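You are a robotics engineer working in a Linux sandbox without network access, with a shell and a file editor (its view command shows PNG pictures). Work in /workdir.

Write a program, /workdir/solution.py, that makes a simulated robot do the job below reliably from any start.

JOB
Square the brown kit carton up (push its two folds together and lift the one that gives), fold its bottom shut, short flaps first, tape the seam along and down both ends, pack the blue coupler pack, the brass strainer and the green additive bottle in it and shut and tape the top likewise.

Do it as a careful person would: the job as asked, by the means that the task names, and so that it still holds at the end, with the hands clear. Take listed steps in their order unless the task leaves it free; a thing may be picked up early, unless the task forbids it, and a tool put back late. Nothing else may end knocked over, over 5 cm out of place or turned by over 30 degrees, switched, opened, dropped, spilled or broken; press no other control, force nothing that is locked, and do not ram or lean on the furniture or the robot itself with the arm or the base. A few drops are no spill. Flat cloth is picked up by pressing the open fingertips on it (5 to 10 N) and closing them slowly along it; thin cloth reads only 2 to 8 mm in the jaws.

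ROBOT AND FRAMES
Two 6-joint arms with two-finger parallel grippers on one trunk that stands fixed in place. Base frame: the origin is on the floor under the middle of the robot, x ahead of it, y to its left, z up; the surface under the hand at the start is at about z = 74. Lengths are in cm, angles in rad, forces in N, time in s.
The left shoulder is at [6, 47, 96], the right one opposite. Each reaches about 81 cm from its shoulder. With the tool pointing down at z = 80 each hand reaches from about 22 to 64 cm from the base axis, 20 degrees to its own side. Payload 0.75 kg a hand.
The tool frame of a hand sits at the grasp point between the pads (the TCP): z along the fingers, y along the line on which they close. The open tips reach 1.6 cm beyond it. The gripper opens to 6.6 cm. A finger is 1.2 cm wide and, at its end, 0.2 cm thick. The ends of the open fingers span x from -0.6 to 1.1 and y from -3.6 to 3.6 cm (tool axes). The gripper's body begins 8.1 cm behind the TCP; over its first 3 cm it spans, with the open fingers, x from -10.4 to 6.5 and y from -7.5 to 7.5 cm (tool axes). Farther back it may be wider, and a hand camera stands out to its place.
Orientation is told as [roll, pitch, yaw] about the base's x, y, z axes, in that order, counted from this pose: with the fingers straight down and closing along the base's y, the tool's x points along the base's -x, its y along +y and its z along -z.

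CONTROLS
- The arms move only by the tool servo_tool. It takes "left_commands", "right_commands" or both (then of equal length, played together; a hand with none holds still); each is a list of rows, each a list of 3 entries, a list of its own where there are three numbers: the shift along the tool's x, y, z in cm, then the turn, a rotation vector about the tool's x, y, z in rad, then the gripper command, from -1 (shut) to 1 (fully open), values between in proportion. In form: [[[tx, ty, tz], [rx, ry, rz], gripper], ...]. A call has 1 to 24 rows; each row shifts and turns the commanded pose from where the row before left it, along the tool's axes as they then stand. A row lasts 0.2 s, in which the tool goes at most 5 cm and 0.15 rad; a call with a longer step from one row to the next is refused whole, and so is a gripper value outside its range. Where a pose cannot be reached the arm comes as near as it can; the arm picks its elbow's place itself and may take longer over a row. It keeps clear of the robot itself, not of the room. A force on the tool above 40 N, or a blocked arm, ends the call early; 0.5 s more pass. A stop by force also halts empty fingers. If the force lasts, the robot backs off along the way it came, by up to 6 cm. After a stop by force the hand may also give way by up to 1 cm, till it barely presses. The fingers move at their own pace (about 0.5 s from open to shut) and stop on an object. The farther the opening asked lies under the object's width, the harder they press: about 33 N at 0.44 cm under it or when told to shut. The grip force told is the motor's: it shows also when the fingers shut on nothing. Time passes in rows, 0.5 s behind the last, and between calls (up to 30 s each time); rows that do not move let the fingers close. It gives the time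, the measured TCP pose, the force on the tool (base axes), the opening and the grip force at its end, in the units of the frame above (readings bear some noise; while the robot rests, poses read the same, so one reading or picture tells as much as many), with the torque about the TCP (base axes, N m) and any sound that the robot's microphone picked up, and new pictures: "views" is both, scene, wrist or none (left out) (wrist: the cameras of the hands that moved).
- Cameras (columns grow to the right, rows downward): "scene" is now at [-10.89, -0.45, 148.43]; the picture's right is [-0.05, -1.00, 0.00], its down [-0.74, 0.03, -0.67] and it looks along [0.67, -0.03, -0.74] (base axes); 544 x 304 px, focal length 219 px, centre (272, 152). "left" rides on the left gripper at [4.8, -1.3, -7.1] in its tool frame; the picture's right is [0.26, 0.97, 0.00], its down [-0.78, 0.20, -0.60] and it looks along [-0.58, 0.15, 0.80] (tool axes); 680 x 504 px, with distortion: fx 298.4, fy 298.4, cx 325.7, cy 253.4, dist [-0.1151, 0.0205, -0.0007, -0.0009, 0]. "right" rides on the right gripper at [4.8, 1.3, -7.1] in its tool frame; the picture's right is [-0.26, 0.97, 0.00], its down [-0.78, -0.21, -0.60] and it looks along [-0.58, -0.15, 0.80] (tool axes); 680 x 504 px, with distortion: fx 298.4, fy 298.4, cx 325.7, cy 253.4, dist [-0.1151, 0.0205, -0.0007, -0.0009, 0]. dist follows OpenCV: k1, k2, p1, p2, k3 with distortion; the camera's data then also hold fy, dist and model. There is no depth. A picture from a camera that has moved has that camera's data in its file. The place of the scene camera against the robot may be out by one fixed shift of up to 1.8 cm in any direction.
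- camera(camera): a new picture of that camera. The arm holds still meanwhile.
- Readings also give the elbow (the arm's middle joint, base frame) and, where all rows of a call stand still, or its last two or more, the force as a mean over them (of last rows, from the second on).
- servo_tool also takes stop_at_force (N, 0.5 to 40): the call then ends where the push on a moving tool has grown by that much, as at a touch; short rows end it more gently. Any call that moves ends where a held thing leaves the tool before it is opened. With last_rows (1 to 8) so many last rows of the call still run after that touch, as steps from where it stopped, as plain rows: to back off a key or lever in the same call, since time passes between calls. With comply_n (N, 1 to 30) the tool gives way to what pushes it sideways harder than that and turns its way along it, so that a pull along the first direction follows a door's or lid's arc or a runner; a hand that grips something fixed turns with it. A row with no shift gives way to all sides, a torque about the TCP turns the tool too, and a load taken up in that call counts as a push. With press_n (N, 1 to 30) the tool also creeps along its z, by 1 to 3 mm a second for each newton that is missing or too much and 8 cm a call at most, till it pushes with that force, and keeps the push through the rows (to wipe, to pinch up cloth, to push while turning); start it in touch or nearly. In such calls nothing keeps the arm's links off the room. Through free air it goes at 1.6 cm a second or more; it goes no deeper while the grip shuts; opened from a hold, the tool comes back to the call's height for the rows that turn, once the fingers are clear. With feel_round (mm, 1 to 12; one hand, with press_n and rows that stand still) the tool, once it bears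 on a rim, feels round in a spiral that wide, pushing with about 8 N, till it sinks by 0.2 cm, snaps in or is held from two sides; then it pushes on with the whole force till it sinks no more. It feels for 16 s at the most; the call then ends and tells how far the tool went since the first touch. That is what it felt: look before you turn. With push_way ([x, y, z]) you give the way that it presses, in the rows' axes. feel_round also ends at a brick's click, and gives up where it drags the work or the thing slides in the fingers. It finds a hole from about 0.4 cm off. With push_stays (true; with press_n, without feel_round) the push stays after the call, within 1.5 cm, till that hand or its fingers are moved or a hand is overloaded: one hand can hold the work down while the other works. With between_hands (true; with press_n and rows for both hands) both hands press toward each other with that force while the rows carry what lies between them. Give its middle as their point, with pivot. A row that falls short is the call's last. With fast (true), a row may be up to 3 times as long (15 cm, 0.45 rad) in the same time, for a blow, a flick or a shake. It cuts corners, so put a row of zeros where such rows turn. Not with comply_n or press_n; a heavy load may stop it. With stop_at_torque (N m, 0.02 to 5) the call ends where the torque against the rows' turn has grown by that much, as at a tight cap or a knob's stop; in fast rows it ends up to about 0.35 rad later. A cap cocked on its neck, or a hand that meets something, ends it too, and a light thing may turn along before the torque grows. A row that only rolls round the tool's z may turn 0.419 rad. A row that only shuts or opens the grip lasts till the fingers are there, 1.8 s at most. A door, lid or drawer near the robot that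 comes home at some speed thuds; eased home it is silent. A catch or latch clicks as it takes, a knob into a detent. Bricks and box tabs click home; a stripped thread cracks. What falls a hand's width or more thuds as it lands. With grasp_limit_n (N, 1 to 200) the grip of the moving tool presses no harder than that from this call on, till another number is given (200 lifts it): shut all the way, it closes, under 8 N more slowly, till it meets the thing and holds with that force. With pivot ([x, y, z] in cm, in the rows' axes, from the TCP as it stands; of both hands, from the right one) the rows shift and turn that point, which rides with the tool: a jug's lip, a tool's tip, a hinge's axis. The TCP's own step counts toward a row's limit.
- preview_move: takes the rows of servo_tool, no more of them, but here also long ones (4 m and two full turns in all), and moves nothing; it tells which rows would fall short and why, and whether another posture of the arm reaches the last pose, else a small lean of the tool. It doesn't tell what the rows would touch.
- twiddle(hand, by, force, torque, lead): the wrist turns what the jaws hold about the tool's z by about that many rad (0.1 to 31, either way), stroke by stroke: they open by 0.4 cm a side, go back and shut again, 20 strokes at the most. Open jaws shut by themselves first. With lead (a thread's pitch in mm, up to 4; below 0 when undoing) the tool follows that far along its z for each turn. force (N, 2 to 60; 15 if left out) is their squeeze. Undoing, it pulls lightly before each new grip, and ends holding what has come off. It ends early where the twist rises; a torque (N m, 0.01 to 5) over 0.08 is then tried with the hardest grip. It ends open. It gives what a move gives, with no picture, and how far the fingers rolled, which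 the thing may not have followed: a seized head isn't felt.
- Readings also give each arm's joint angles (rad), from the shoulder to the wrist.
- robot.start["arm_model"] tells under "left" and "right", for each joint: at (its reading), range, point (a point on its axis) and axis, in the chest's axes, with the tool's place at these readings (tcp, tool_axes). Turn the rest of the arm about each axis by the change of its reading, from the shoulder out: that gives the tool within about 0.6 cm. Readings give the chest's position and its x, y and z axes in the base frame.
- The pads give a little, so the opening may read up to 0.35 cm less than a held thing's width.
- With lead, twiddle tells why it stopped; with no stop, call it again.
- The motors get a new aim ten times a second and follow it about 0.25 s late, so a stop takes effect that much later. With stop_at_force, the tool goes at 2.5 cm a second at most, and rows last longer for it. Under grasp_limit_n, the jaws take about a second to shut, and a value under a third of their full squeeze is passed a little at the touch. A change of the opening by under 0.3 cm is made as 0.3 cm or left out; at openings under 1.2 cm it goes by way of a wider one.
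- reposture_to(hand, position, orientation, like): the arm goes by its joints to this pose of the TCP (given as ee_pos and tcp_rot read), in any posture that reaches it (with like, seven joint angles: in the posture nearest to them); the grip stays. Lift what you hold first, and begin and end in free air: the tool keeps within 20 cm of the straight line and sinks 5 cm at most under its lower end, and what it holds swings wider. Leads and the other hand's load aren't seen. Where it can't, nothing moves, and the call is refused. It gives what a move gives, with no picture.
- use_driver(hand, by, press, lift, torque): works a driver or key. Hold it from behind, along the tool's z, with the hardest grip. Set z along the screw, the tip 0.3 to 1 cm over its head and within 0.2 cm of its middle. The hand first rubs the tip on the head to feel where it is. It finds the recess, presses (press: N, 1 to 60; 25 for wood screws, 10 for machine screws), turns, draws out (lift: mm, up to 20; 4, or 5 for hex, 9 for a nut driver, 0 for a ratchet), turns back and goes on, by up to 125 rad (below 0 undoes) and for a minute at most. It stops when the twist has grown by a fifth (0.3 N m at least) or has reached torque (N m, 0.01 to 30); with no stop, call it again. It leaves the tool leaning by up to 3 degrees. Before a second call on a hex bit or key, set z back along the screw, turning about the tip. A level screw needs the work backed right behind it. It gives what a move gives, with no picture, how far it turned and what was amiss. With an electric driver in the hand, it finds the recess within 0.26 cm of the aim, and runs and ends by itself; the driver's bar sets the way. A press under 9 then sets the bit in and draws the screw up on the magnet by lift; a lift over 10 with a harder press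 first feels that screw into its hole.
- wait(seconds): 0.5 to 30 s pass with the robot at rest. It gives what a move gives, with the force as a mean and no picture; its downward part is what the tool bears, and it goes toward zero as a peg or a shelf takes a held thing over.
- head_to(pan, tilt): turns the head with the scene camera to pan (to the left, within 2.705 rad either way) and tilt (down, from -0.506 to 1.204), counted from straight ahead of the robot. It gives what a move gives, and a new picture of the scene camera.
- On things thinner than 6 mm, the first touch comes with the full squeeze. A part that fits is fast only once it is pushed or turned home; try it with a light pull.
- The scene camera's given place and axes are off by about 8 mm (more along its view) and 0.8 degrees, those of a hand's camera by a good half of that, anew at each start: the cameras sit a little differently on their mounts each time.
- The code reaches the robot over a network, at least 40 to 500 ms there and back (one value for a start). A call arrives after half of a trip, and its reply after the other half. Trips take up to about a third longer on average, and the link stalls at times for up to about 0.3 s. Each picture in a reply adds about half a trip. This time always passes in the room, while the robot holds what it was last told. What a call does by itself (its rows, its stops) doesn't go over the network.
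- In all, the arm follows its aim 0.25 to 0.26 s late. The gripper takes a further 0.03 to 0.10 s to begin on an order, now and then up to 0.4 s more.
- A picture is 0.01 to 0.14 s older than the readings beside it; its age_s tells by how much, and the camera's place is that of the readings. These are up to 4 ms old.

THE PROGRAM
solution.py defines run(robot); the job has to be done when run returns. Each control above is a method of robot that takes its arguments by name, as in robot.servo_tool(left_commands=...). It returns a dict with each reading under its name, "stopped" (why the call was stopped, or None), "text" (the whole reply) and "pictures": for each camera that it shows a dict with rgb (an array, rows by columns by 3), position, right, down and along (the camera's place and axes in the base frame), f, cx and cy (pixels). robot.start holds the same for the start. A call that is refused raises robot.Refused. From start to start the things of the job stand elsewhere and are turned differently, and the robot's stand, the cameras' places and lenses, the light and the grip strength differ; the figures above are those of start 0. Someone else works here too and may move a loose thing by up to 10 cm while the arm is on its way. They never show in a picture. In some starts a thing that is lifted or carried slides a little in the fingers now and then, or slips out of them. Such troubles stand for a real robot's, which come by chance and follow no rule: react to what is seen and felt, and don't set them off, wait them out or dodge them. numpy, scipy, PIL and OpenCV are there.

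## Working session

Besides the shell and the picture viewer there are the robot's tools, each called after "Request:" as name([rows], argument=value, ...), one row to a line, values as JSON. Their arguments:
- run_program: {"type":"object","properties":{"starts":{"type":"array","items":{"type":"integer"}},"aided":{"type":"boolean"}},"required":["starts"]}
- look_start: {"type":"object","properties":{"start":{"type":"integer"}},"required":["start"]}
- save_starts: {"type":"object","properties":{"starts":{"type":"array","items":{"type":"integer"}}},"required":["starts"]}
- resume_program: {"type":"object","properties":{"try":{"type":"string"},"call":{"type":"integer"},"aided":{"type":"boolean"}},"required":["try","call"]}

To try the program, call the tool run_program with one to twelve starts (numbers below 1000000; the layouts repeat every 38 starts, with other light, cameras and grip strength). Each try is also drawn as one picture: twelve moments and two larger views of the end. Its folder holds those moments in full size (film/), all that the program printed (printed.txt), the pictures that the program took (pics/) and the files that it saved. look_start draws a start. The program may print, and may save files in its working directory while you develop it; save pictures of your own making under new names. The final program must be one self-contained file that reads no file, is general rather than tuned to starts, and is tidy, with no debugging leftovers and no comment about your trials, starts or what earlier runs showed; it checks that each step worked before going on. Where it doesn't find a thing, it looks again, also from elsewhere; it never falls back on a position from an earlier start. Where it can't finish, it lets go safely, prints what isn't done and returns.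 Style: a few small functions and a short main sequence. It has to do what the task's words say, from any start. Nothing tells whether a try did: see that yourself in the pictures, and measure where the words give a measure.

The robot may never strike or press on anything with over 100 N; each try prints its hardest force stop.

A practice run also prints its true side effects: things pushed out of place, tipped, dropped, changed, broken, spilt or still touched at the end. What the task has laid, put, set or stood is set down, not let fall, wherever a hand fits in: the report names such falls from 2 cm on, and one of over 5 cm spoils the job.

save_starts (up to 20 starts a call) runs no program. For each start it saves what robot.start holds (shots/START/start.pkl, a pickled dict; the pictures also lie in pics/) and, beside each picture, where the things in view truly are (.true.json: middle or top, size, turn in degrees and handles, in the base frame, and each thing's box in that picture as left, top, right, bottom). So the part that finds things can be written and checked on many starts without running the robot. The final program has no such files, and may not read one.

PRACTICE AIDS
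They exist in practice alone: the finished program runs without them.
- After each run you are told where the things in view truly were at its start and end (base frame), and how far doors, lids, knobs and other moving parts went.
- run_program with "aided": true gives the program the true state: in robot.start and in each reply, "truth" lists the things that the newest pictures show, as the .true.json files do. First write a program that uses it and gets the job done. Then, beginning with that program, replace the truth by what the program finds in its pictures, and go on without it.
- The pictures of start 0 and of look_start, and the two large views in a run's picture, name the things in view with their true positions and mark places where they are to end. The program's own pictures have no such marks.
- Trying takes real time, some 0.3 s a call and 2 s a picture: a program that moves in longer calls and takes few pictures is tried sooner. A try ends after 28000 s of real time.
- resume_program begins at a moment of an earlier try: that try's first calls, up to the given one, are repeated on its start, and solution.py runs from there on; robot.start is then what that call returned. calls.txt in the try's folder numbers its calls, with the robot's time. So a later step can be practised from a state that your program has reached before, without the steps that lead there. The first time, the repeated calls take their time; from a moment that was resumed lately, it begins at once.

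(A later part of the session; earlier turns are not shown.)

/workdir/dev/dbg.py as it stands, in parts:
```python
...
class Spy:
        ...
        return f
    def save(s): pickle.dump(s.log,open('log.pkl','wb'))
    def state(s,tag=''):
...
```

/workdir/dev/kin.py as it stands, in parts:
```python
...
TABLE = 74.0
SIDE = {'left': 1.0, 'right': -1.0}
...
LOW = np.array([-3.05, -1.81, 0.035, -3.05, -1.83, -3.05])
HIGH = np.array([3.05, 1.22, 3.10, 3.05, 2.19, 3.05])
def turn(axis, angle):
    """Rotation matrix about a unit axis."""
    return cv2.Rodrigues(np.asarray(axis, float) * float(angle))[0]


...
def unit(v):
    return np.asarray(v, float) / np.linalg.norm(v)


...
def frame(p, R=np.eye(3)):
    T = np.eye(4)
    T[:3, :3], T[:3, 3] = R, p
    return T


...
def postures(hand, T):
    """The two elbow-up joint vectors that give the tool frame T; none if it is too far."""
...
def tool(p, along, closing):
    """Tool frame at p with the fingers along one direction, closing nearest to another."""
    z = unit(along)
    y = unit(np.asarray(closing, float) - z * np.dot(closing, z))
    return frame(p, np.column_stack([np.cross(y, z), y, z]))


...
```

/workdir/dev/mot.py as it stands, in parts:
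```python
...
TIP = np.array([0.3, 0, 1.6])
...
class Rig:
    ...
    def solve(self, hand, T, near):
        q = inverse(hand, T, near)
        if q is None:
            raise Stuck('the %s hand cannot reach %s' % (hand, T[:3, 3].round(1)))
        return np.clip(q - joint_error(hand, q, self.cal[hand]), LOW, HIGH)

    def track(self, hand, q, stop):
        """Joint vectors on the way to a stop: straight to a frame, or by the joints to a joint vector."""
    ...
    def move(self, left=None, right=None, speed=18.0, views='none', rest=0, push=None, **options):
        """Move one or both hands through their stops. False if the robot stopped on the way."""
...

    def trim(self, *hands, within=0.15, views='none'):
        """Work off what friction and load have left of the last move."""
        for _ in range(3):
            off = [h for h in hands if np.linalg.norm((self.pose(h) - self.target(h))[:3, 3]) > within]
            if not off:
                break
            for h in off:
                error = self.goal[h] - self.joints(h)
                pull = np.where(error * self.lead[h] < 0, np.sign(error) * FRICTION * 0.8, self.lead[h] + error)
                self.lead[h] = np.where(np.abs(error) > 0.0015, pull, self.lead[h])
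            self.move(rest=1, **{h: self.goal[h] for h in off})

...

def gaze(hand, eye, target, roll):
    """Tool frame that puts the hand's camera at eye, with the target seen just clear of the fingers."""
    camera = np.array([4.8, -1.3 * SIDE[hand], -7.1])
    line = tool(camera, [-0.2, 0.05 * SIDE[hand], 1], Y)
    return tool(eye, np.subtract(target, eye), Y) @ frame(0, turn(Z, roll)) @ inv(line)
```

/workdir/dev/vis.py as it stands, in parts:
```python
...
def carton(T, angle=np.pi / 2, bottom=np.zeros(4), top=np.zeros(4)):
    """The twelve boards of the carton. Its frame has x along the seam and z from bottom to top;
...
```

```bash
cd /workdir
python3 - <<'E'
s=open('dev/mot.py').read()
s=s.replace('''    def trim(self''','''    def posture(self, hand, way):
        """The joint vector at the first frame from which the whole way is followed best."""
        def cost(q):
            path = [q]
            for T in way[1:]:
                path.extend(self.track(hand, path[-1], T))
            pinched = np.maximum(0.12 - np.minimum(path - LOW, HIGH - path), 0).max()
            return 200 * pinched + np.abs(q - self.goal[hand]).sum() + np.abs(q[3:]).sum() / 2
        options = [self.solve(hand, way[0], q) for q in postures(hand, way[0]) or [self.goal[hand]]]
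        return min(options, key=cost)

    def trim(self''')
s=s.replace('''def gaze(''','''def tips(p, along, camera):
    """Tool frame with the fingertips at p, pointing along one direction, the camera toward another."""
    return tool(p, along, np.cross(along, camera)) @ frame(-TIP)


def gaze(''')
open('dev/mot.py','w').write(s)
s=open('dev/dbg.py').read()
s=s.replace("    def save(s)",'''    def box(s,dx=(.5,0,0)):
        t=max((s.truth[k] for k in('left wall','back wall') if k in s.truth),key=lambda t:t['n']+.5*('back' in t['name']))
        back='back' in t['name']; a=np.radians(180-t['now'] if back else t['now']); z=-unit(t['axis']); d=np.subtract(t['pivot'],t['centre']); d=unit(d-z*(d@z))
        sl=7.5*np.array([np.cos(a),-np.sin(a),0]); piv=sl+(11 if back else -11)*X; dl=unit(piv-carton(np.eye(4),a)[0][3 if back else 0][:3,3])
        R=np.column_stack([d,np.cross(z,d),z])@np.column_stack([dl,np.cross(Z,dl),Z]).T
        return frame(t['pivot']-R@piv+dx,R)
    def save(s)''')
open('dev/dbg.py','w').write(s)
E
cat > dev/e9.py <<'E'
def clasp(T,h,gap,y,z):
    s=-SIDE[h]; return T@tips([s*(11.36+gap),y,z],[-s,0,-.5*T[2,2]],-Z)
def main(rig,spy):
    T0=spy.box(); print(T0)
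    rig.grip.update(left=1,right=1)
    y0=np.arctan2(T0[1,0],T0[0,0]); y1=-np.pi/4
    def at(t,z): return frame(np.r_[T0[:2,3]*(1-t)+t*np.array([42,-10]),TABLE+z],turn(Z,y0+(y1-y0)*t)@turn(X,-np.pi/2*(1+t)))
    way=[at(0,15)]+[at(t,17.5) for t in (.25,.5,.75)]+[at(1,15),at(1,13.3)]
    rig.move(**{h:rig.posture(h,[frame(6*Z)@clasp(T0,h,5,-1.3,0)]+[clasp(T,h,0,-1.3,0) for T in [T0]+way]) for h in SIDE})
    rig.move(speed=8,**{h:[clasp(T0,h,3,-1.3,0),clasp(T0,h,0,-1.3,0)] for h in SIDE}); spy.state('touch')
    sq=lambda T,f:{h:SIDE[h]*f*T[:3,0] for h in SIDE}
    rig.move(speed=.3,push=sq(T0,6),views='scene',**{h:clasp(T0,h,-.1,-1.3,0) for h in SIDE}); spy.state('sq')
    rig.move(speed=10,push=sq(way[-1],6),views='scene',**{h:[clasp(T,h,-.1,-1.3,0) for T in way[:-1]] for h in SIDE}); spy.state('flip')
    T=way[-1]
    rig.move(speed=4,rest=1,**{h:clasp(T,h,-.1,-1.3,0) for h in SIDE}); spy.state('down'); print(spy.box())
    rig.move(speed=4,push=sq(T,0),views='scene',**{h:clasp(T,h,3,-1.3,0) for h in SIDE}); spy.state('rel'); T=spy.box(); print(T)
    U=frame([T[0,3],T[1,3],TABLE+13.15+5.2],turn(Z,np.arctan2(T[1,0],T[0,0])))
    def fl(h,a,r):
        s=-SIDE[h]; lean=np.radians(np.interp(a,[0,90,145],[60,35,22])); a=np.radians(a)
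        e=np.array([-s*np.sin(a),0,np.cos(a)]); n=np.array([s*np.cos(a),0,np.sin(a)])
        return U@tips(s*11.18*X+r*e+.6*n,[-s*np.sin(lean),0,-np.cos(lean)],Z)
    rig.grip.update(left=-.3,right=-.3)
    rig.move(**{h:[fl(h,-40,5),fl(h,-10,5)] for h in SIDE})
    rig.move(speed=6,views='scene',rest=1,**{h:[fl(h,a,4.5) for a in (15,40,65,90)] for h in SIDE}); spy.state(90)
    rig.move(speed=6,views='scene',rest=1,**{h:[fl(h,a,4.5) for a in (65,40,20)] for h in SIDE}); spy.state('rel')
    rig.move(speed=6,views='both',rest=1,**{h:[fl(h,a,r) for a,r in ((40,4.5),(65,4.5),(90,4.2),(115,3.7),(140,3.2))] for h in SIDE}); spy.state(140)
    rig.move(speed=6,views='both',rest=1,**{h:[fl(h,a,4.) for a in (115,90,65,40)] for h in SIDE}); spy.state('rel')
E
./mk -r 25 70 e9 | grep -v '^ *\['
```

```text
resume runs/025_start19 70Traceback (most recent call last):
  File "/workdir/dev/dry.py", line 35, in <module>
    g['run'](Fake()); print('dry ok')
             ~~~~^^
  File "/workdir/dev/dry.py", line 11, in __init__
    s.start=s.r=dict(e['r']); s.q={h:qq(s.r,h) for h in SIDE}; s.aim=copy.deepcopy(e['rig']['aim']); s.cal=e['rig']['cal']; s.n=n
                                     ~~^^^^^^^
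  File "<string>", line 8, in qq
KeyError: 'left_joint angles'
```

```bash
cd /workdir; cat mk; ls dev; wc -l dev/*.py
```

```text
#!/usr/bin/env python3
import sys,glob,pickle,base64,py_compile,os
os.chdir('/workdir'); a=sys.argv[1:]; res='RESUME=None\n'
if a and a[0]=='-r':
    d=glob.glob('runs/%03d_*'%int(a[1]))[0]; n=int(a[2]); a=a[3:]
    e=[e for e in pickle.load(open(d+'/log.pkl','rb')) if e.get('n')==n][0]
    res='RESUME=%r\n'%base64.b64encode(pickle.dumps((n,e['rig']))); print('resume',d,n)
base=open('dev/BASE').read().split()
open('solution.py','w').write(''.join(open(f'dev/{f}.py').read() for f in base+a)+res+open('dev/dbg.py').read())
py_compile.compile('solution.py',doraise=True)
if sys.argv[1:2]==['-r'] and not os.environ.get('NODRY'): sys.stdout.flush(); os.system('python3 dev/dry.py %s %s | tail -25'%tuple(sys.argv[2:4]))
BASE
cal.py
calls.py
dbg.py
dry.py
e1.py
e2.py
e3.py
e4.py
e5.py
e6.py
e7.py
e8.py
e9.py
kin.py
mont.py
mot.py
off.py
see.py
vis.py
   69 dev/cal.py
   10 dev/calls.py
   43 dev/dbg.py
   35 dev/dry.py
   39 dev/e1.py
   19 dev/e2.py
   24 dev/e3.py
   14 dev/e4.py
   16 dev/e5.py
   31 dev/e6.py
   24 dev/e7.py
   24 dev/e8.py
   27 dev/e9.py
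  102 dev/kin.py
   16 dev/mont.py
  164 dev/mot.py
   32 dev/off.py
   16 dev/see.py
  172 dev/vis.py
  877 total
```

```bash
cd /workdir; cat dev/kin.py dev/vis.py
```

```text
import itertools
import numpy as np
from numpy.linalg import inv
from scipy.ndimage import map_coordinates
import cv2
from scipy.spatial.transform import Rotation

TABLE = 74.0
SIDE = {'left': 1.0, 'right': -1.0}
X, Y, Z = np.eye(3)
DOWN = np.diag([-1.0, 1.0, -1.0])
UPPER, BEND, FORE, HAND = 30.585, 0.196, 30.0, 19.97
LOW = np.array([-3.05, -1.81, 0.035, -3.05, -1.83, -3.05])
HIGH = np.array([3.05, 1.22, 3.10, 3.05, 2.19, 3.05])


def turn(axis, angle):
    """Rotation matrix about a unit axis."""
    return cv2.Rodrigues(np.asarray(axis, float) * float(angle))[0]


def rotvec(R):
    return Rotation.from_matrix(R).as_rotvec()


def unit(v):
    return np.asarray(v, float) / np.linalg.norm(v)


def wrap(a, period=2 * np.pi):
    return (a + period / 2) % period - period / 2


def frame(p, R=np.eye(3)):
    T = np.eye(4)
    T[:3, :3], T[:3, 3] = R, p
    return T


def chain(hand, q):
    """The joints' points and axes, and the tool frame, at the joint angles q."""
    s = -SIDE[hand]
    shoulder = np.array([6.0, -47.0 * s, 96.0])
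    A = turn(Z, s * q[0])
    B = A @ turn(Y, q[1] + q[2])
    C = B @ turn(Z, s * q[3]) @ turn(Y, q[4])
    elbow = shoulder + A @ turn(Y, q[1] + BEND)[:, 2] * UPPER
    wrist = elbow + B[:, 2] * FORE
    return (np.array([shoulder, shoulder, elbow, wrist, wrist, wrist]),
            np.array([s * Z, A[:, 1], A[:, 1], s * B[:, 2], C[:, 1], s * C[:, 2]]),
            frame(wrist + C[:, 2] * HAND, C @ turn(Z, s * q[5])))


def forward(hand, q):
    return chain(hand, q)[2]


def torques(hand, q, loads):
    """Joint torques (N m) of forces (base axes) that act at points of the tool frame."""
    points, axes, T = chain(hand, q)
    return sum((np.cross(T[:3] @ np.r_[at, 1] - points, force) * axes).sum(1) for at, force in loads) / 100


def own_weight(hand, q):
    points, axes, _ = chain(hand, q)
    elbow, wrist = (points[2:4] - points[0]) @ np.cross(axes[1], Z)
    links = [0, 0.0916 * elbow + 0.0368 * wrist, 0.0368 * (wrist - elbow), 0, 0, 0]
    return torques(hand, q, [([-1.5, 0, -11], -7.84 * Z)]) + links


def postures(hand, T):
    """The two elbow-up joint vectors that give the tool frame T; none if it is too far."""
    s = -SIDE[hand]
    w = T[:3, 3] - HAND * T[:3, 2] - [6.0, -47.0 * s, 96.0]
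    d = np.linalg.norm(w)
    if not 12 < d < UPPER + FORE - 0.1:
        return []
    yaw = np.arctan2(w[1], w[0])
    upper = np.arccos(w[2] / d) - np.arccos((UPPER ** 2 + d * d - FORE ** 2) / (2 * UPPER * d))
    fore = np.arccos(w[2] / d) + np.arccos((FORE ** 2 + d * d - UPPER ** 2) / (2 * FORE * d))
    M = (turn(Z, yaw) @ turn(Y, fore)).T @ T[:3, :3]
    a, b = np.arctan2(M[1, 2], M[0, 2]), np.arccos(np.clip(M[2, 2], -1, 1))
    c = np.arctan2(M[2, 1], -M[2, 0])
    arm = [s * yaw, upper - BEND, fore - upper + BEND]
    return [np.array(arm + [s * a, b, s * c]),
            np.array(arm + [wrap(s * a + np.pi), -b, wrap(s * c + np.pi)])]


def inverse(hand, T, near):
    options = postures(hand, T)
    return min(options, key=lambda q: np.abs(q - near).sum()) if options else None


def tool(p, along, closing):
    """Tool frame at p with the fingers along one direction, closing nearest to another."""
    z = unit(along)
    y = unit(np.asarray(closing, float) - z * np.dot(closing, z))
    return frame(p, np.column_stack([np.cross(y, z), y, z]))


def blend(A, B, t):
    return frame(A[:3, 3] + t * (B[:3, 3] - A[:3, 3]), A[:3, :3] @ turn(rotvec(A[:3, :3].T @ B[:3, :3]), t))


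# ---------------------------------------------------------------- pictures

def carry(T, points):
    return np.asarray(points, float) @ T[:3, :3].T + T[:3, 3]


def nudge(x):
    """Frame from a shift and a rotation vector."""
    return frame(x[:3], turn(x[3:6], 1))


def joint_error(hand, q, cal):
    """True less read joint angles: fixed offsets, and a shoulder that bends under the arm."""
    return cal[6:12] + cal[12] * own_weight(hand, q) * np.eye(6)[1]


def true_pose(hand, q, cal):
    return forward(hand, q + joint_error(hand, q, cal))


class View:
    """One picture, its lens, and the colour maps that the searches run on."""

    def __init__(self, name, picture, q):
        self.name, self.q, self.rgb = name, q, picture['rgb']
        self.stated = frame(picture['position'], np.array([picture[k] for k in ('right', 'down', 'along')]).T)
        self.pose = self.stated
        self.mount = None if q is None else inv(forward(name, q)) @ self.stated
        self.focal = np.array([picture['f'], picture.get('fy', picture['f'])])
        self.centre = np.array([picture['cx'], picture['cy']]) - 0.5
        self.dist = np.array(picture.get('dist', np.zeros(5)), float)
        smooth = cv2.GaussianBlur(self.rgb.astype(np.float32), (0, 0), 0.8)
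        flat = smooth[::4, ::4].reshape(-1, 3)
        white = np.median(flat[flat.min(1) >= np.percentile(flat.min(1), 92)], axis=0)
        if np.ptp(white) > 0.25 * white.max():
            white = np.full(3, white.max())
        self.colour = smooth / white
        r, g, b = self.colour.transpose(2, 0, 1)
        self.bright = self.colour.max(2)
        self.brown = (r - b) / (r + b + 0.15)

    def correct(self, cal):
        """Take the camera's pose from a calibration."""
        c = cal[self.name]
        self.pose = self.stated @ nudge(c) if self.q is None else true_pose(self.name, self.q, c) @ self.mount @ nudge(c)
        return self

    def pixels(self, points):
        d = (np.asarray(points, float) - self.pose[:3, 3]) @ self.pose[:3, :3]
        xy = d[..., :2] / np.maximum(d[..., 2:], 0.1)
        r = np.minimum((xy ** 2).sum(-1, keepdims=True), 4.0)
        k1, k2, p1, p2, _ = self.dist
        skew = np.array([p2, p1])
        return (xy * (1 + k1 * r + k2 * r * r + 2 * (xy @ skew)[..., None]) + r * skew) * self.focal + self.centre

    def rays(self, pixels):
        xy = (np.asarray(pixels, float).reshape(-1, 1, 2) - self.centre) / self.focal
        xy = cv2.undistortPointsIter(xy, np.eye(3), self.dist, None, None, (cv2.TERM_CRITERIA_COUNT, 20, 0))[:, 0]
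        return np.column_stack([xy, np.ones(len(xy))]) @ self.pose[:3, :3].T

    def on_level(self, pixels, z):
        rays = self.rays(pixels)
        return self.pose[:3, 3] + rays * ((z - self.pose[2, 3]) / np.minimum(rays[:, 2:], -1e-3))


def sample(image, pixels):
    return map_coordinates(image, [pixels[..., 1], pixels[..., 0]], order=1, cval=np.nan)


def first_hit(eye, points, frames, halves):
    """Share of the way from the eye to each point at which the first box is met."""
    back = inv(frames)
    start = (back[:, :3, :3] @ eye + back[:, :3, 3])[:, None]
    way = (points - eye) @ back[:, :3, :3].transpose(0, 2, 1) + 1e-9
    a, b = (-halves[:, None] - start) / way, (halves[:, None] - start) / way
    enter, leave = np.minimum(a, b).max(2), np.maximum(a, b).min(2)
    return np.where((enter < leave) & (enter > 0), enter, np.inf).min(0)


def outline(view, frames, halves, step=1.0):
    """Points on the silhouette of a set of boxes: box index, place in the box, pixel, outward normal."""
    eye, found = view.pose[:3, 3], []
    for i, (T, h) in enumerate(zip(frames, halves)):
        c = carry(inv(T), eye)
        for a, s, t in itertools.product(range(3), (-1, 1), (-1, 1)):
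            corner, along = np.roll([0, s, t], a), np.eye(3)[a]
            if h[a] > 0.6 and np.count_nonzero(corner * c > h) == 1:
                p = corner * h + np.linspace(0.4 - h[a], h[a] - 0.4, int(2 * h[a] / step) + 1)[:, None] * along
                out = unit(np.cross(along, p[0] - c))
                out = T[:3, :3] @ out * np.sign(out @ corner)
                found.append((np.full(len(p), i), p, carry(T, p), np.tile(out, (len(p), 1))))
    index, local, world, out = (np.concatenate(v) for v in zip(*found))
    out *= np.linalg.norm(world - eye, axis=1, keepdims=True) / view.focal[0]
    free = (world - eye) @ view.pose[:3, 2] > 2
    for gap in (0.3, 2.0, 5.0):
        free &= np.isinf(first_hit(eye, world + gap * out, frames, halves))
    pixel = view.pixels(world[free])
    tangent = view.pixels(world[free] + 0.01 * np.cross(out[free], world[free] - eye)) - pixel
    normal = tangent[:, ::-1] * [-1, 1] / np.linalg.norm(tangent, axis=1, keepdims=True)
    return index[free], local[free], pixel, normal


def brown_edges(view, pixel, normal, reach):
    """Where brown ends along each normal, and which of these edges are clear."""
    steps = np.arange(-reach - 3, reach + 3.1)
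    line = pixel[:, None] + steps[:, None] * normal[:, None]
    brown, bright = sample(view.brown, line), sample(view.bright, line)
    blue = sample(view.colour[..., 2], line)
    drop = np.nan_to_num(brown[:, :-4] - brown[:, 4:])
    clear = (drop > 0.055) & (brown[:, :-4] > 0.09) & (brown[:, 4:] < 0.11) & (bright[:, 4:] > 0.42)
    score = np.nan_to_num(blue[:, 3:-1] - blue[:, 1:-3])
    best = np.clip((score * clear * (1 - 0.5 * np.abs(steps[2:-2]) / (reach + 1))).argmax(1), 1, score.shape[1] - 2)
    rows = np.arange(len(pixel))
    a, b, c = (score[rows, best + k] for k in (-1, 0, 1))
    offset = steps[best + 2] + np.clip(0.5 * (a - c) / np.minimum(a - 2 * b + c, -1e-6), -0.5, 0.5)
    return pixel + offset[:, None] * normal, clear[rows, best] & (b > 0.03) & (b >= np.maximum(a, c))


def match(view, model, reach, edges=brown_edges):
    index, local, pixel, normal = outline(view, *model)
    seen, good = edges(view, pixel, normal, reach)
    return index[good], local[good], seen[good], normal[good]


def misfit(view, frames, matches):
    index, local, seen, normal = matches
    world = np.einsum('nij,nj->ni', frames[index, :3, :3], local) + frames[index, :3, 3]
    return ((view.pixels(world) - seen) * normal).sum(1)


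def settle(residual, x, prior, spread, noise, rounds=3):
    """Robust Gauss-Newton steps on pixel residuals, with a Gaussian prior."""
    x = np.array(x, float)
    for _ in range(rounds):
        r = residual(x)
        J = np.column_stack([(residual(x + d * 1e-3) - r) * 1e3 for d in np.diag(spread)])
        w = 0.15 / (noise ** 2 + r ** 2)
        x -= spread * np.linalg.solve(J.T @ (J * w[:, None]) + np.eye(len(x)), J.T @ (w * r) + (x - prior) / spread)
    return x


# ---------------------------------------------------------------- the carton's shape

LENGTH, WIDTH, DEPTH, BOARD, FLAP = 22.0, 15.0, 10.0, 0.36, 7.6
LYING = np.column_stack([X, -Z, Y])


def carton(T, angle=np.pi / 2, bottom=np.zeros(4), top=np.zeros(4)):
    """The twelve boards of the carton. Its frame has x along the seam and z from bottom to top;
    the walls are counted -x, -y, +x, +y, and a flap's angle grows as it is folded in."""
    slant = WIDTH / 2 * np.array([np.cos(angle), -np.sin(angle), 0])
    corners = [s * LENGTH / 2 * X + t * slant for s, t in ((-1, -1), (-1, 1), (1, 1), (1, -1), (-1, -1))]
    frames, halves = [], []
    for i, (a, b) in enumerate(zip(corners, corners[1:])):
        half, height = np.linalg.norm(b - a) / 2, DEPTH / 2 + BOARD * (0.5 + i % 2)
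        R = turn(Z, np.arctan2(b[1] - a[1], b[0] - a[0]))
        wall = T @ frame((a + b) / 2 - R[:, 1] * BOARD / 2, R)
        frames.append(wall)
        halves.append([half, BOARD / 2, height])
        for end, fold in ((-1, bottom[i]), (1, top[i])):
            frames.append(wall @ frame(end * height * Z, turn(X, -end * fold)) @ frame(end * FLAP / 2 * Z))
            halves.append([half - SLOT[i % 2], BOARD / 2, FLAP / 2])
    return np.array(frames), np.array(halves)

SLOT = (0.35, 0.35)


def lying(x, y, yaw, angle):
    """Frame of the carton on its long wall; x, y is the middle of that wall."""
    return frame([x, y, TABLE + BOARD], turn(Z, yaw)) @ frame(WIDTH / 2 * np.array([np.cos(angle), 0, np.sin(angle)]), LYING)
```

```bash
cd /workdir; cat dev/mot.py dev/cal.py dev/dbg.py
```

```text
# ---------------------------------------------------------------- motion

FRICTION = np.array([0.003, 0.017, 0.009, 0.003, 0.0055, 0.004])
SAG = np.array([0, 0.0033, 0.0018, 0.013, 0.011, 0])
GIVE = np.array([0.007, 0.004, 0.004, 0.0113, 0.008, 0.09])
TIP = np.array([0.3, 0, 1.6])


class Stuck(Exception):
    """A step of the job can't be done."""


class Rig:
    """The robot, with its calibration and with moves to true poses in the base frame."""

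    def __init__(self, robot):
        self.robot, self.reply = robot, robot.start
        self.cal = {'scene': np.zeros(6), 'left': np.zeros(13), 'right': np.zeros(13)}
        self.aim = {h: self.read_pose(h) for h in SIDE}
        self.goal = {h: self.joints(h) for h in SIDE}
        self.lead = {h: np.zeros(6) for h in SIDE}
        self.grip = {h: 1.0 for h in SIDE}
        self.push = {h: np.zeros(3) for h in SIDE}

    def anchor(self, *hands):
        """Command the present poses outright, so that the commanded poses are known."""
        for hand in hands:
            self.relax(hand)
            q = self.goal[hand] - SAG * own_weight(hand, self.goal[hand])
            T = self.aim[hand] = forward(hand, q)
            try:
                self.reply = self.robot.reposture_to(hand=hand, position=T[:3, 3].tolist(), like=np.insert(q, 2, 0).tolist(),
                                                     orientation=Rotation.from_matrix(T[:3, :3] @ DOWN).as_euler('xyz').tolist())
            except self.robot.Refused:
                print('anchor refused')
                self.aim[hand] = self.read_pose(hand)

    def read_pose(self, hand):
        return frame(self.reply[hand + '_ee_pos'], Rotation.from_euler('xyz', self.reply[hand + '_tcp_rot']).as_matrix() @ DOWN)

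    def joints(self, hand):
        return np.delete(self.reply[hand + '_joint angles'], 2)

    def pose(self, hand):
        return true_pose(hand, self.joints(hand), self.cal[hand])

    def target(self, hand):
        return true_pose(hand, self.goal[hand], self.cal[hand])

    def views(self):
        return [View(n, p, self.joints(n) if n in SIDE else None).correct(self.cal) for n, p in self.reply['pictures'].items()]

    def look(self, name):
        picture = self.robot.camera(camera=name)['pictures'][name]
        return View(name, picture, self.joints(name) if name in SIDE else None).correct(self.cal)

    def solve(self, hand, T, near):
        q = inverse(hand, T, near)
        if q is None:
            raise Stuck('the %s hand cannot reach %s' % (hand, T[:3, 3].round(1)))
        return np.clip(q - joint_error(hand, q, self.cal[hand]), LOW, HIGH)

    def track(self, hand, q, stop):
        """Joint vectors on the way to a stop: straight to a frame, or by the joints to a joint vector."""
        if stop.ndim == 1:
            return np.linspace(q, stop, 13)
        start, path = true_pose(hand, q, self.cal[hand]), [q]
        for t in np.linspace(0, 1, 13)[1:]:
            path.append(self.solve(hand, blend(start, stop, t), path[-1]))

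    def plan(self, stops, speed):
        """One joint vector a row for each hand; the hands pass their stops together."""
        paths = {h: [self.goal[h]] for h in stops}
        for k in range(max(map(len, stops.values()))):
            for h, s in stops.items():
                paths[h].extend(self.track(h, paths[h][-1], s[min(k, len(s) - 1)])[1:])
        cost = 1e-6
        for h, path in paths.items():
            T = np.array([forward(h, q) for q in path])
            D = inv(T[:-1]) @ T[1:]
            cost = np.maximum.reduce([cost + np.zeros(len(D)), np.linalg.norm(D[:, :3, 3], axis=1) / (0.2 * speed),
                                      np.linalg.norm(rotvec(D[:, :3, :3]), axis=1) / min(0.11, 0.012 * speed),
                                      np.abs(np.diff(path, axis=0)).max(1) / 0.15])
        clock = np.r_[0, np.cumsum(cost)]
        ticks = np.linspace(0, clock[-1], int(np.ceil(clock[-1])) + 1)[1:]
        return {h: np.column_stack([np.interp(ticks, clock, j) for j in np.transpose(p)]) for h, p in paths.items()}

    def rows(self, hand, path, pushes):
        """Servo rows along a joint path, led by what friction, weight and the wanted push hold back."""
        rows = []
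        for q, self.push[hand] in zip(path, pushes):
            step = q - self.goal[hand]
            most = np.minimum(10 * np.abs(step), 1.3 * FRICTION)
            self.lead[hand] = self.lead[hand] + np.clip(np.sign(step) * FRICTION - self.lead[hand], -most, most)
            strain = GIVE * torques(hand, q, [(TIP, self.push[hand])]) - SAG * own_weight(hand, q)
            D = inv(self.aim[hand]) @ forward(hand, np.clip(q + self.lead[hand] + strain, LOW, HIGH))
            shift, spin = D[:3, 3], rotvec(D[:3, :3])
            shift, spin = shift / max(1, np.linalg.norm(shift) / 4.95), spin / max(1, np.linalg.norm(spin) / 0.149)
            self.goal[hand], self.aim[hand] = q, self.aim[hand] @ nudge(np.r_[shift, spin])
            rows.append([shift.tolist(), spin.tolist(), float(self.grip[hand])])
        return rows

    def move(self, left=None, right=None, speed=18.0, views='none', rest=0, push=None, **options):
        """Move one or both hands through their stops. False if the robot stopped on the way."""
        stops = {h: s if isinstance(s, list) else [s] for h, s in (('left', left), ('right', right)) if s is not None}
        paths = {h: np.vstack([p] + [p[-1]] * rest) for h, p in self.plan(stops, speed).items()}
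        count = len(next(iter(paths.values())))
        share = np.minimum(np.arange(1, count + 1) / (count - rest), 1)[:, None]
        pushes = {h: self.push[h] * (1 - share) + (push or self.push).get(h, self.push[h]) * share for h in stops}
        for k in range(0, count, 24):
            commands = {h + '_commands': self.rows(h, p[k:k + 24], pushes[h][k:k + 24]) for h, p in paths.items()}
            self.reply = self.robot.servo_tool(views=views if k + 24 >= count else 'none', **commands, **options)
            if self.reply['stopped']:
                self.anchor(*stops)
                return False
        return True

    def posture(self, hand, way):
        """The joint vector at the first frame from which the whole way is followed best."""
        def cost(q):
            path = [q]
            for T in way[1:]:
                path.extend(self.track(hand, path[-1], T))
            pinched = np.maximum(0.12 - np.minimum(path - LOW, HIGH - path), 0).max()
            return 200 * pinched + np.abs(q - self.goal[hand]).sum() + np.abs(q[3:]).sum() / 2
        options = [self.solve(hand, way[0], q) for q in postures(hand, way[0]) or [self.goal[hand]]]
        return min(options, key=cost)

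    def trim(self, *hands, within=0.15, views='none'):
        """Work off what friction and load have left of the last move."""
        for _ in range(3):
            off = [h for h in hands if np.linalg.norm((self.pose(h) - self.target(h))[:3, 3]) > within]
            if not off:
                break
            for h in off:
                error = self.goal[h] - self.joints(h)
                pull = np.where(error * self.lead[h] < 0, np.sign(error) * FRICTION * 0.8, self.lead[h] + error)
                self.lead[h] = np.where(np.abs(error) > 0.0015, pull, self.lead[h])
            self.move(rest=1, **{h: self.goal[h] for h in off})

    def relax(self, *hands):
        """Stop pressing: aim at where the hands are."""
        for h in hands:
            self.goal[h], self.lead[h], self.push[h] = self.joints(h), np.zeros(6), np.zeros(3)

    def jaws(self, views='none', **openings):
        """Set the openings in cm and wait for the fingers."""
        self.grip.update({h: w / 3.3 - 1 for h, w in openings.items()})
        self.move(rest=3, views=views, **{h: self.goal[h] for h in openings})


def tips(p, along, camera):
    """Tool frame with the fingertips at p, pointing along one direction, the camera toward another."""
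    return tool(p, along, np.cross(along, camera)) @ frame(-TIP)


def gaze(hand, eye, target, roll):
    """Tool frame that puts the hand's camera at eye, with the target seen just clear of the fingers."""
    camera = np.array([4.8, -1.3 * SIDE[hand], -7.1])
    line = tool(camera, [-0.2, 0.05 * SIDE[hand], 1], Y)
    return tool(eye, np.subtract(target, eye), Y) @ frame(0, turn(Z, roll)) @ inv(line)


# ---------------------------------------------------------------- calibration

FLAT = 0.035
ARM_SPREAD = np.r_[[0.4] * 3, [0.008] * 3, 0.02, 0.015, 0.015, 0.05, 0.03, 0.04, 0.001]
SURVEY = {'left': [((25, 13, 113), 0.7), ((49, 20, 105), 1.8), ((37, 38, 100), -0.7), ((49, 40, 113), -0.7), ((34, 18, 113), -1.4)],
          'right': [((49, -42, 104), -1.9), ((26, -21, 106), -0.5), ((25, -27, 105), 1.2), ((33, -50, 102), 2.1), ((51, -43, 104), 0.9)]}


def plan_view(view, image, z, cell=0.5):
    """A picture's map laid flat at a height, with the base x and y of its cells."""
    x, y = np.meshgrid(np.arange(10, 85, cell), np.arange(-85, 65, cell), indexing='ij')
    return sample(image, view.pixels(np.dstack([x, y, np.full_like(x, z)]))), x, y


def find_flat(view):
    """Rough x, y and yaw of the flat carton, or None."""
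    brown, x, y = plan_view(view, np.where(view.brown > 0.09, 1.0, -1.0) * (view.bright > 0.4), TABLE + 0.8)
    brown, best = np.nan_to_num(brown), (0.45, None)
    grid = np.dstack(np.meshgrid(*[np.arange(-28, 28.1, 0.5)] * 2, indexing='ij'))
    for yaw in np.radians(np.arange(-150, -29, 2)):
        beyond = (np.abs(grid @ turn(Z, yaw)[:2, :2]) - [18.5, 13.1]).max(2)
        kernel = (beyond < 0) - 0.5 * ((beyond > 0) & (beyond < 2))
        score = cv2.filter2D(brown, -1, kernel / np.abs(kernel).sum(), borderType=cv2.BORDER_CONSTANT)
        k = score.argmax()
        if score.flat[k] > best[0]:
            best = score.flat[k], np.array([x.flat[k] - 7.5 * np.cos(yaw), y.flat[k] - 7.5 * np.sin(yaw), yaw])
    return best[1]


def adjust(views, place):
    """Fit joint offsets, camera mounts and the flat carton's place to its outline in all views."""
    def unpack(x):
        return {'scene': x[3:9], 'left': x[9:22], 'right': x[22:35]}, carton(lying(*x[:3], FLAT), FLAT)

    def residual(x):
        cal, (frames, _) = unpack(x)
        return np.concatenate([misfit(v.correct(cal), frames, m) for v, m in zip(views, matches)])

    x = prior = np.r_[place, np.zeros(32)]
    spread = np.r_[3, 3, 0.1, [1.5] * 3, [0.015] * 3, ARM_SPREAD, ARM_SPREAD]
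    for reach in (60, 45, 30, 18, 10, 6, 4):
        cal, model = unpack(x)
        matches = [match(v.correct(cal), model, reach if v.name in SIDE else reach // 4 + 2) for v in views]
        x = settle(residual, x, prior, spread, reach / 7, rounds=2)
    return unpack(x)[0], x[:3], np.count_nonzero(np.abs(residual(x)) < 1.5) / len(views)


def calibrate(rig):
    """Look at the flat carton from several postures to learn the arms' true poses; gives its place."""
    rig.anchor(*SIDE)
    rig.reply = rig.robot.head_to(pan=-0.1, tilt=0.88)
    place = find_flat(rig.views()[0])
    for _ in range(3):
        middle = [42, -15, TABLE] if place is None else lying(*place, FLAT)[:3, 3]
        middle, views = np.clip(middle, [31, -34, 0], [54, -2, 99]), []
        for k in range(5):
            rig.move(views='wrist', rest=1, speed=22, **{h: postures(h, gaze(h, SURVEY[h][k][0], middle, SURVEY[h][k][1]))[0] for h in SIDE})
            views += rig.views()
        views.append(rig.look('scene'))
        before, place = place, find_flat(views[-1])
        if before is not None and place is not None and np.abs(place - before).max() < 1.2:
            cal, fitted, support = adjust(views, place)
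            print('support', support)
            if support > 45:
                rig.cal = cal
                return fitted
    raise Stuck('the flat carton was not found')
import pickle
np.set_printoptions(suppress=True,linewidth=200,precision=2)
class Spy:
    def __init__(s,robot):
        s.r=robot; s.start=robot.start; s.Refused=robot.Refused; s.log=[dict(name='start',r=robot.start)]; s.truth={}; s.rig=None; s.n=0
        s.note(robot.start)
    def note(s,r):
        for t in r.get('truth',[]): s.truth[t['name'].replace('brown kit carton ','')]=dict(t,n=s.n)
    def __getattr__(s,name):
        def f(**kw):
            r=getattr(s.r,name)(**kw); s.n+=1; s.note(r)
            import copy
            st=None if s.rig is None else copy.deepcopy({k:v for k,v in vars(s.rig).items() if k not in('robot','reply')})
            s.log.append(dict(name=name,kw=kw,r=r,rig=st,n=s.n))
            if r.get('stopped'): print('  STOPPED',s.n,r['stopped'])
            for k,v in r.items():
                if not any(w in k for w in ['ee_pos','tcp_rot','force','torque','grip_width','joint','elbow','chest','head','truth','pictures','text','stopped','taken','stops so far']) and k!='t': print('  MSG',s.n,k,v)
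            return r
        return f
    def box(s,dx=(.5,0,0)):
        t=max((s.truth[k] for k in('left wall','back wall') if k in s.truth),key=lambda t:t['n']+.5*('back' in t['name']))
        back='back' in t['name']; a=np.radians(180-t['now'] if back else t['now']); z=-unit(t['axis']); d=np.subtract(t['pivot'],t['centre']); d=unit(d-z*(d@z))
        sl=7.5*np.array([np.cos(a),-np.sin(a),0]); piv=sl+(11 if back else -11)*X; dl=unit(piv-carton(np.eye(4),a)[0][3 if back else 0][:3,3])
        R=np.column_stack([d,np.cross(z,d),z])@np.column_stack([dl,np.cross(Z,dl),Z]).T
        return frame(t['pivot']-R@piv+dx,R)
    def save(s): pickle.dump(s.log,open('log.pkl','wb'))
    def state(s,tag=''):
        o=[]
        for k,t in s.truth.items():
            if t['n']!=s.n: continue
            if 'now' in t and (abs(t['now'])<1 or k=='back wall'): continue
            if 'now' in t: o.append(''.join(w[:2] if i==0 else w[0] for i,w in enumerate(k.split()[:2]))+'=%d'%t['now'])
            elif k=='brown kit carton' or (k=='red tape gun' and t['tilt']+abs(t['yaw']-5)>0): o.append('%s%s y%d t%d'%(k[-3:],t['centre'],t['yaw'],t['tilt']))
        r=s.rig.reply
        print(s.n,tag,' '.join(sorted(o)),*['|%s %s e%s F%s w%.2f'%(h[0],s.rig.pose(h)[:3,3].round(1),(s.rig.pose(h)-s.rig.target(h))[:3,3].round(1),np.round(r[h+'_wrist_force']),r[h+'_grip_width']) for h in SIDE])
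def run(robot):
    spy=Spy(robot); rig=Rig(spy); spy.rig=rig
    if RESUME:
        import base64; spy.n,st=pickle.loads(base64.b64decode(RESUME)); vars(rig).update(st); spy.note(robot.start)
    try: main(rig,spy)
    except Exception:
        import traceback; print(traceback.format_exc()[-1500:])
    finally: spy.save()
```

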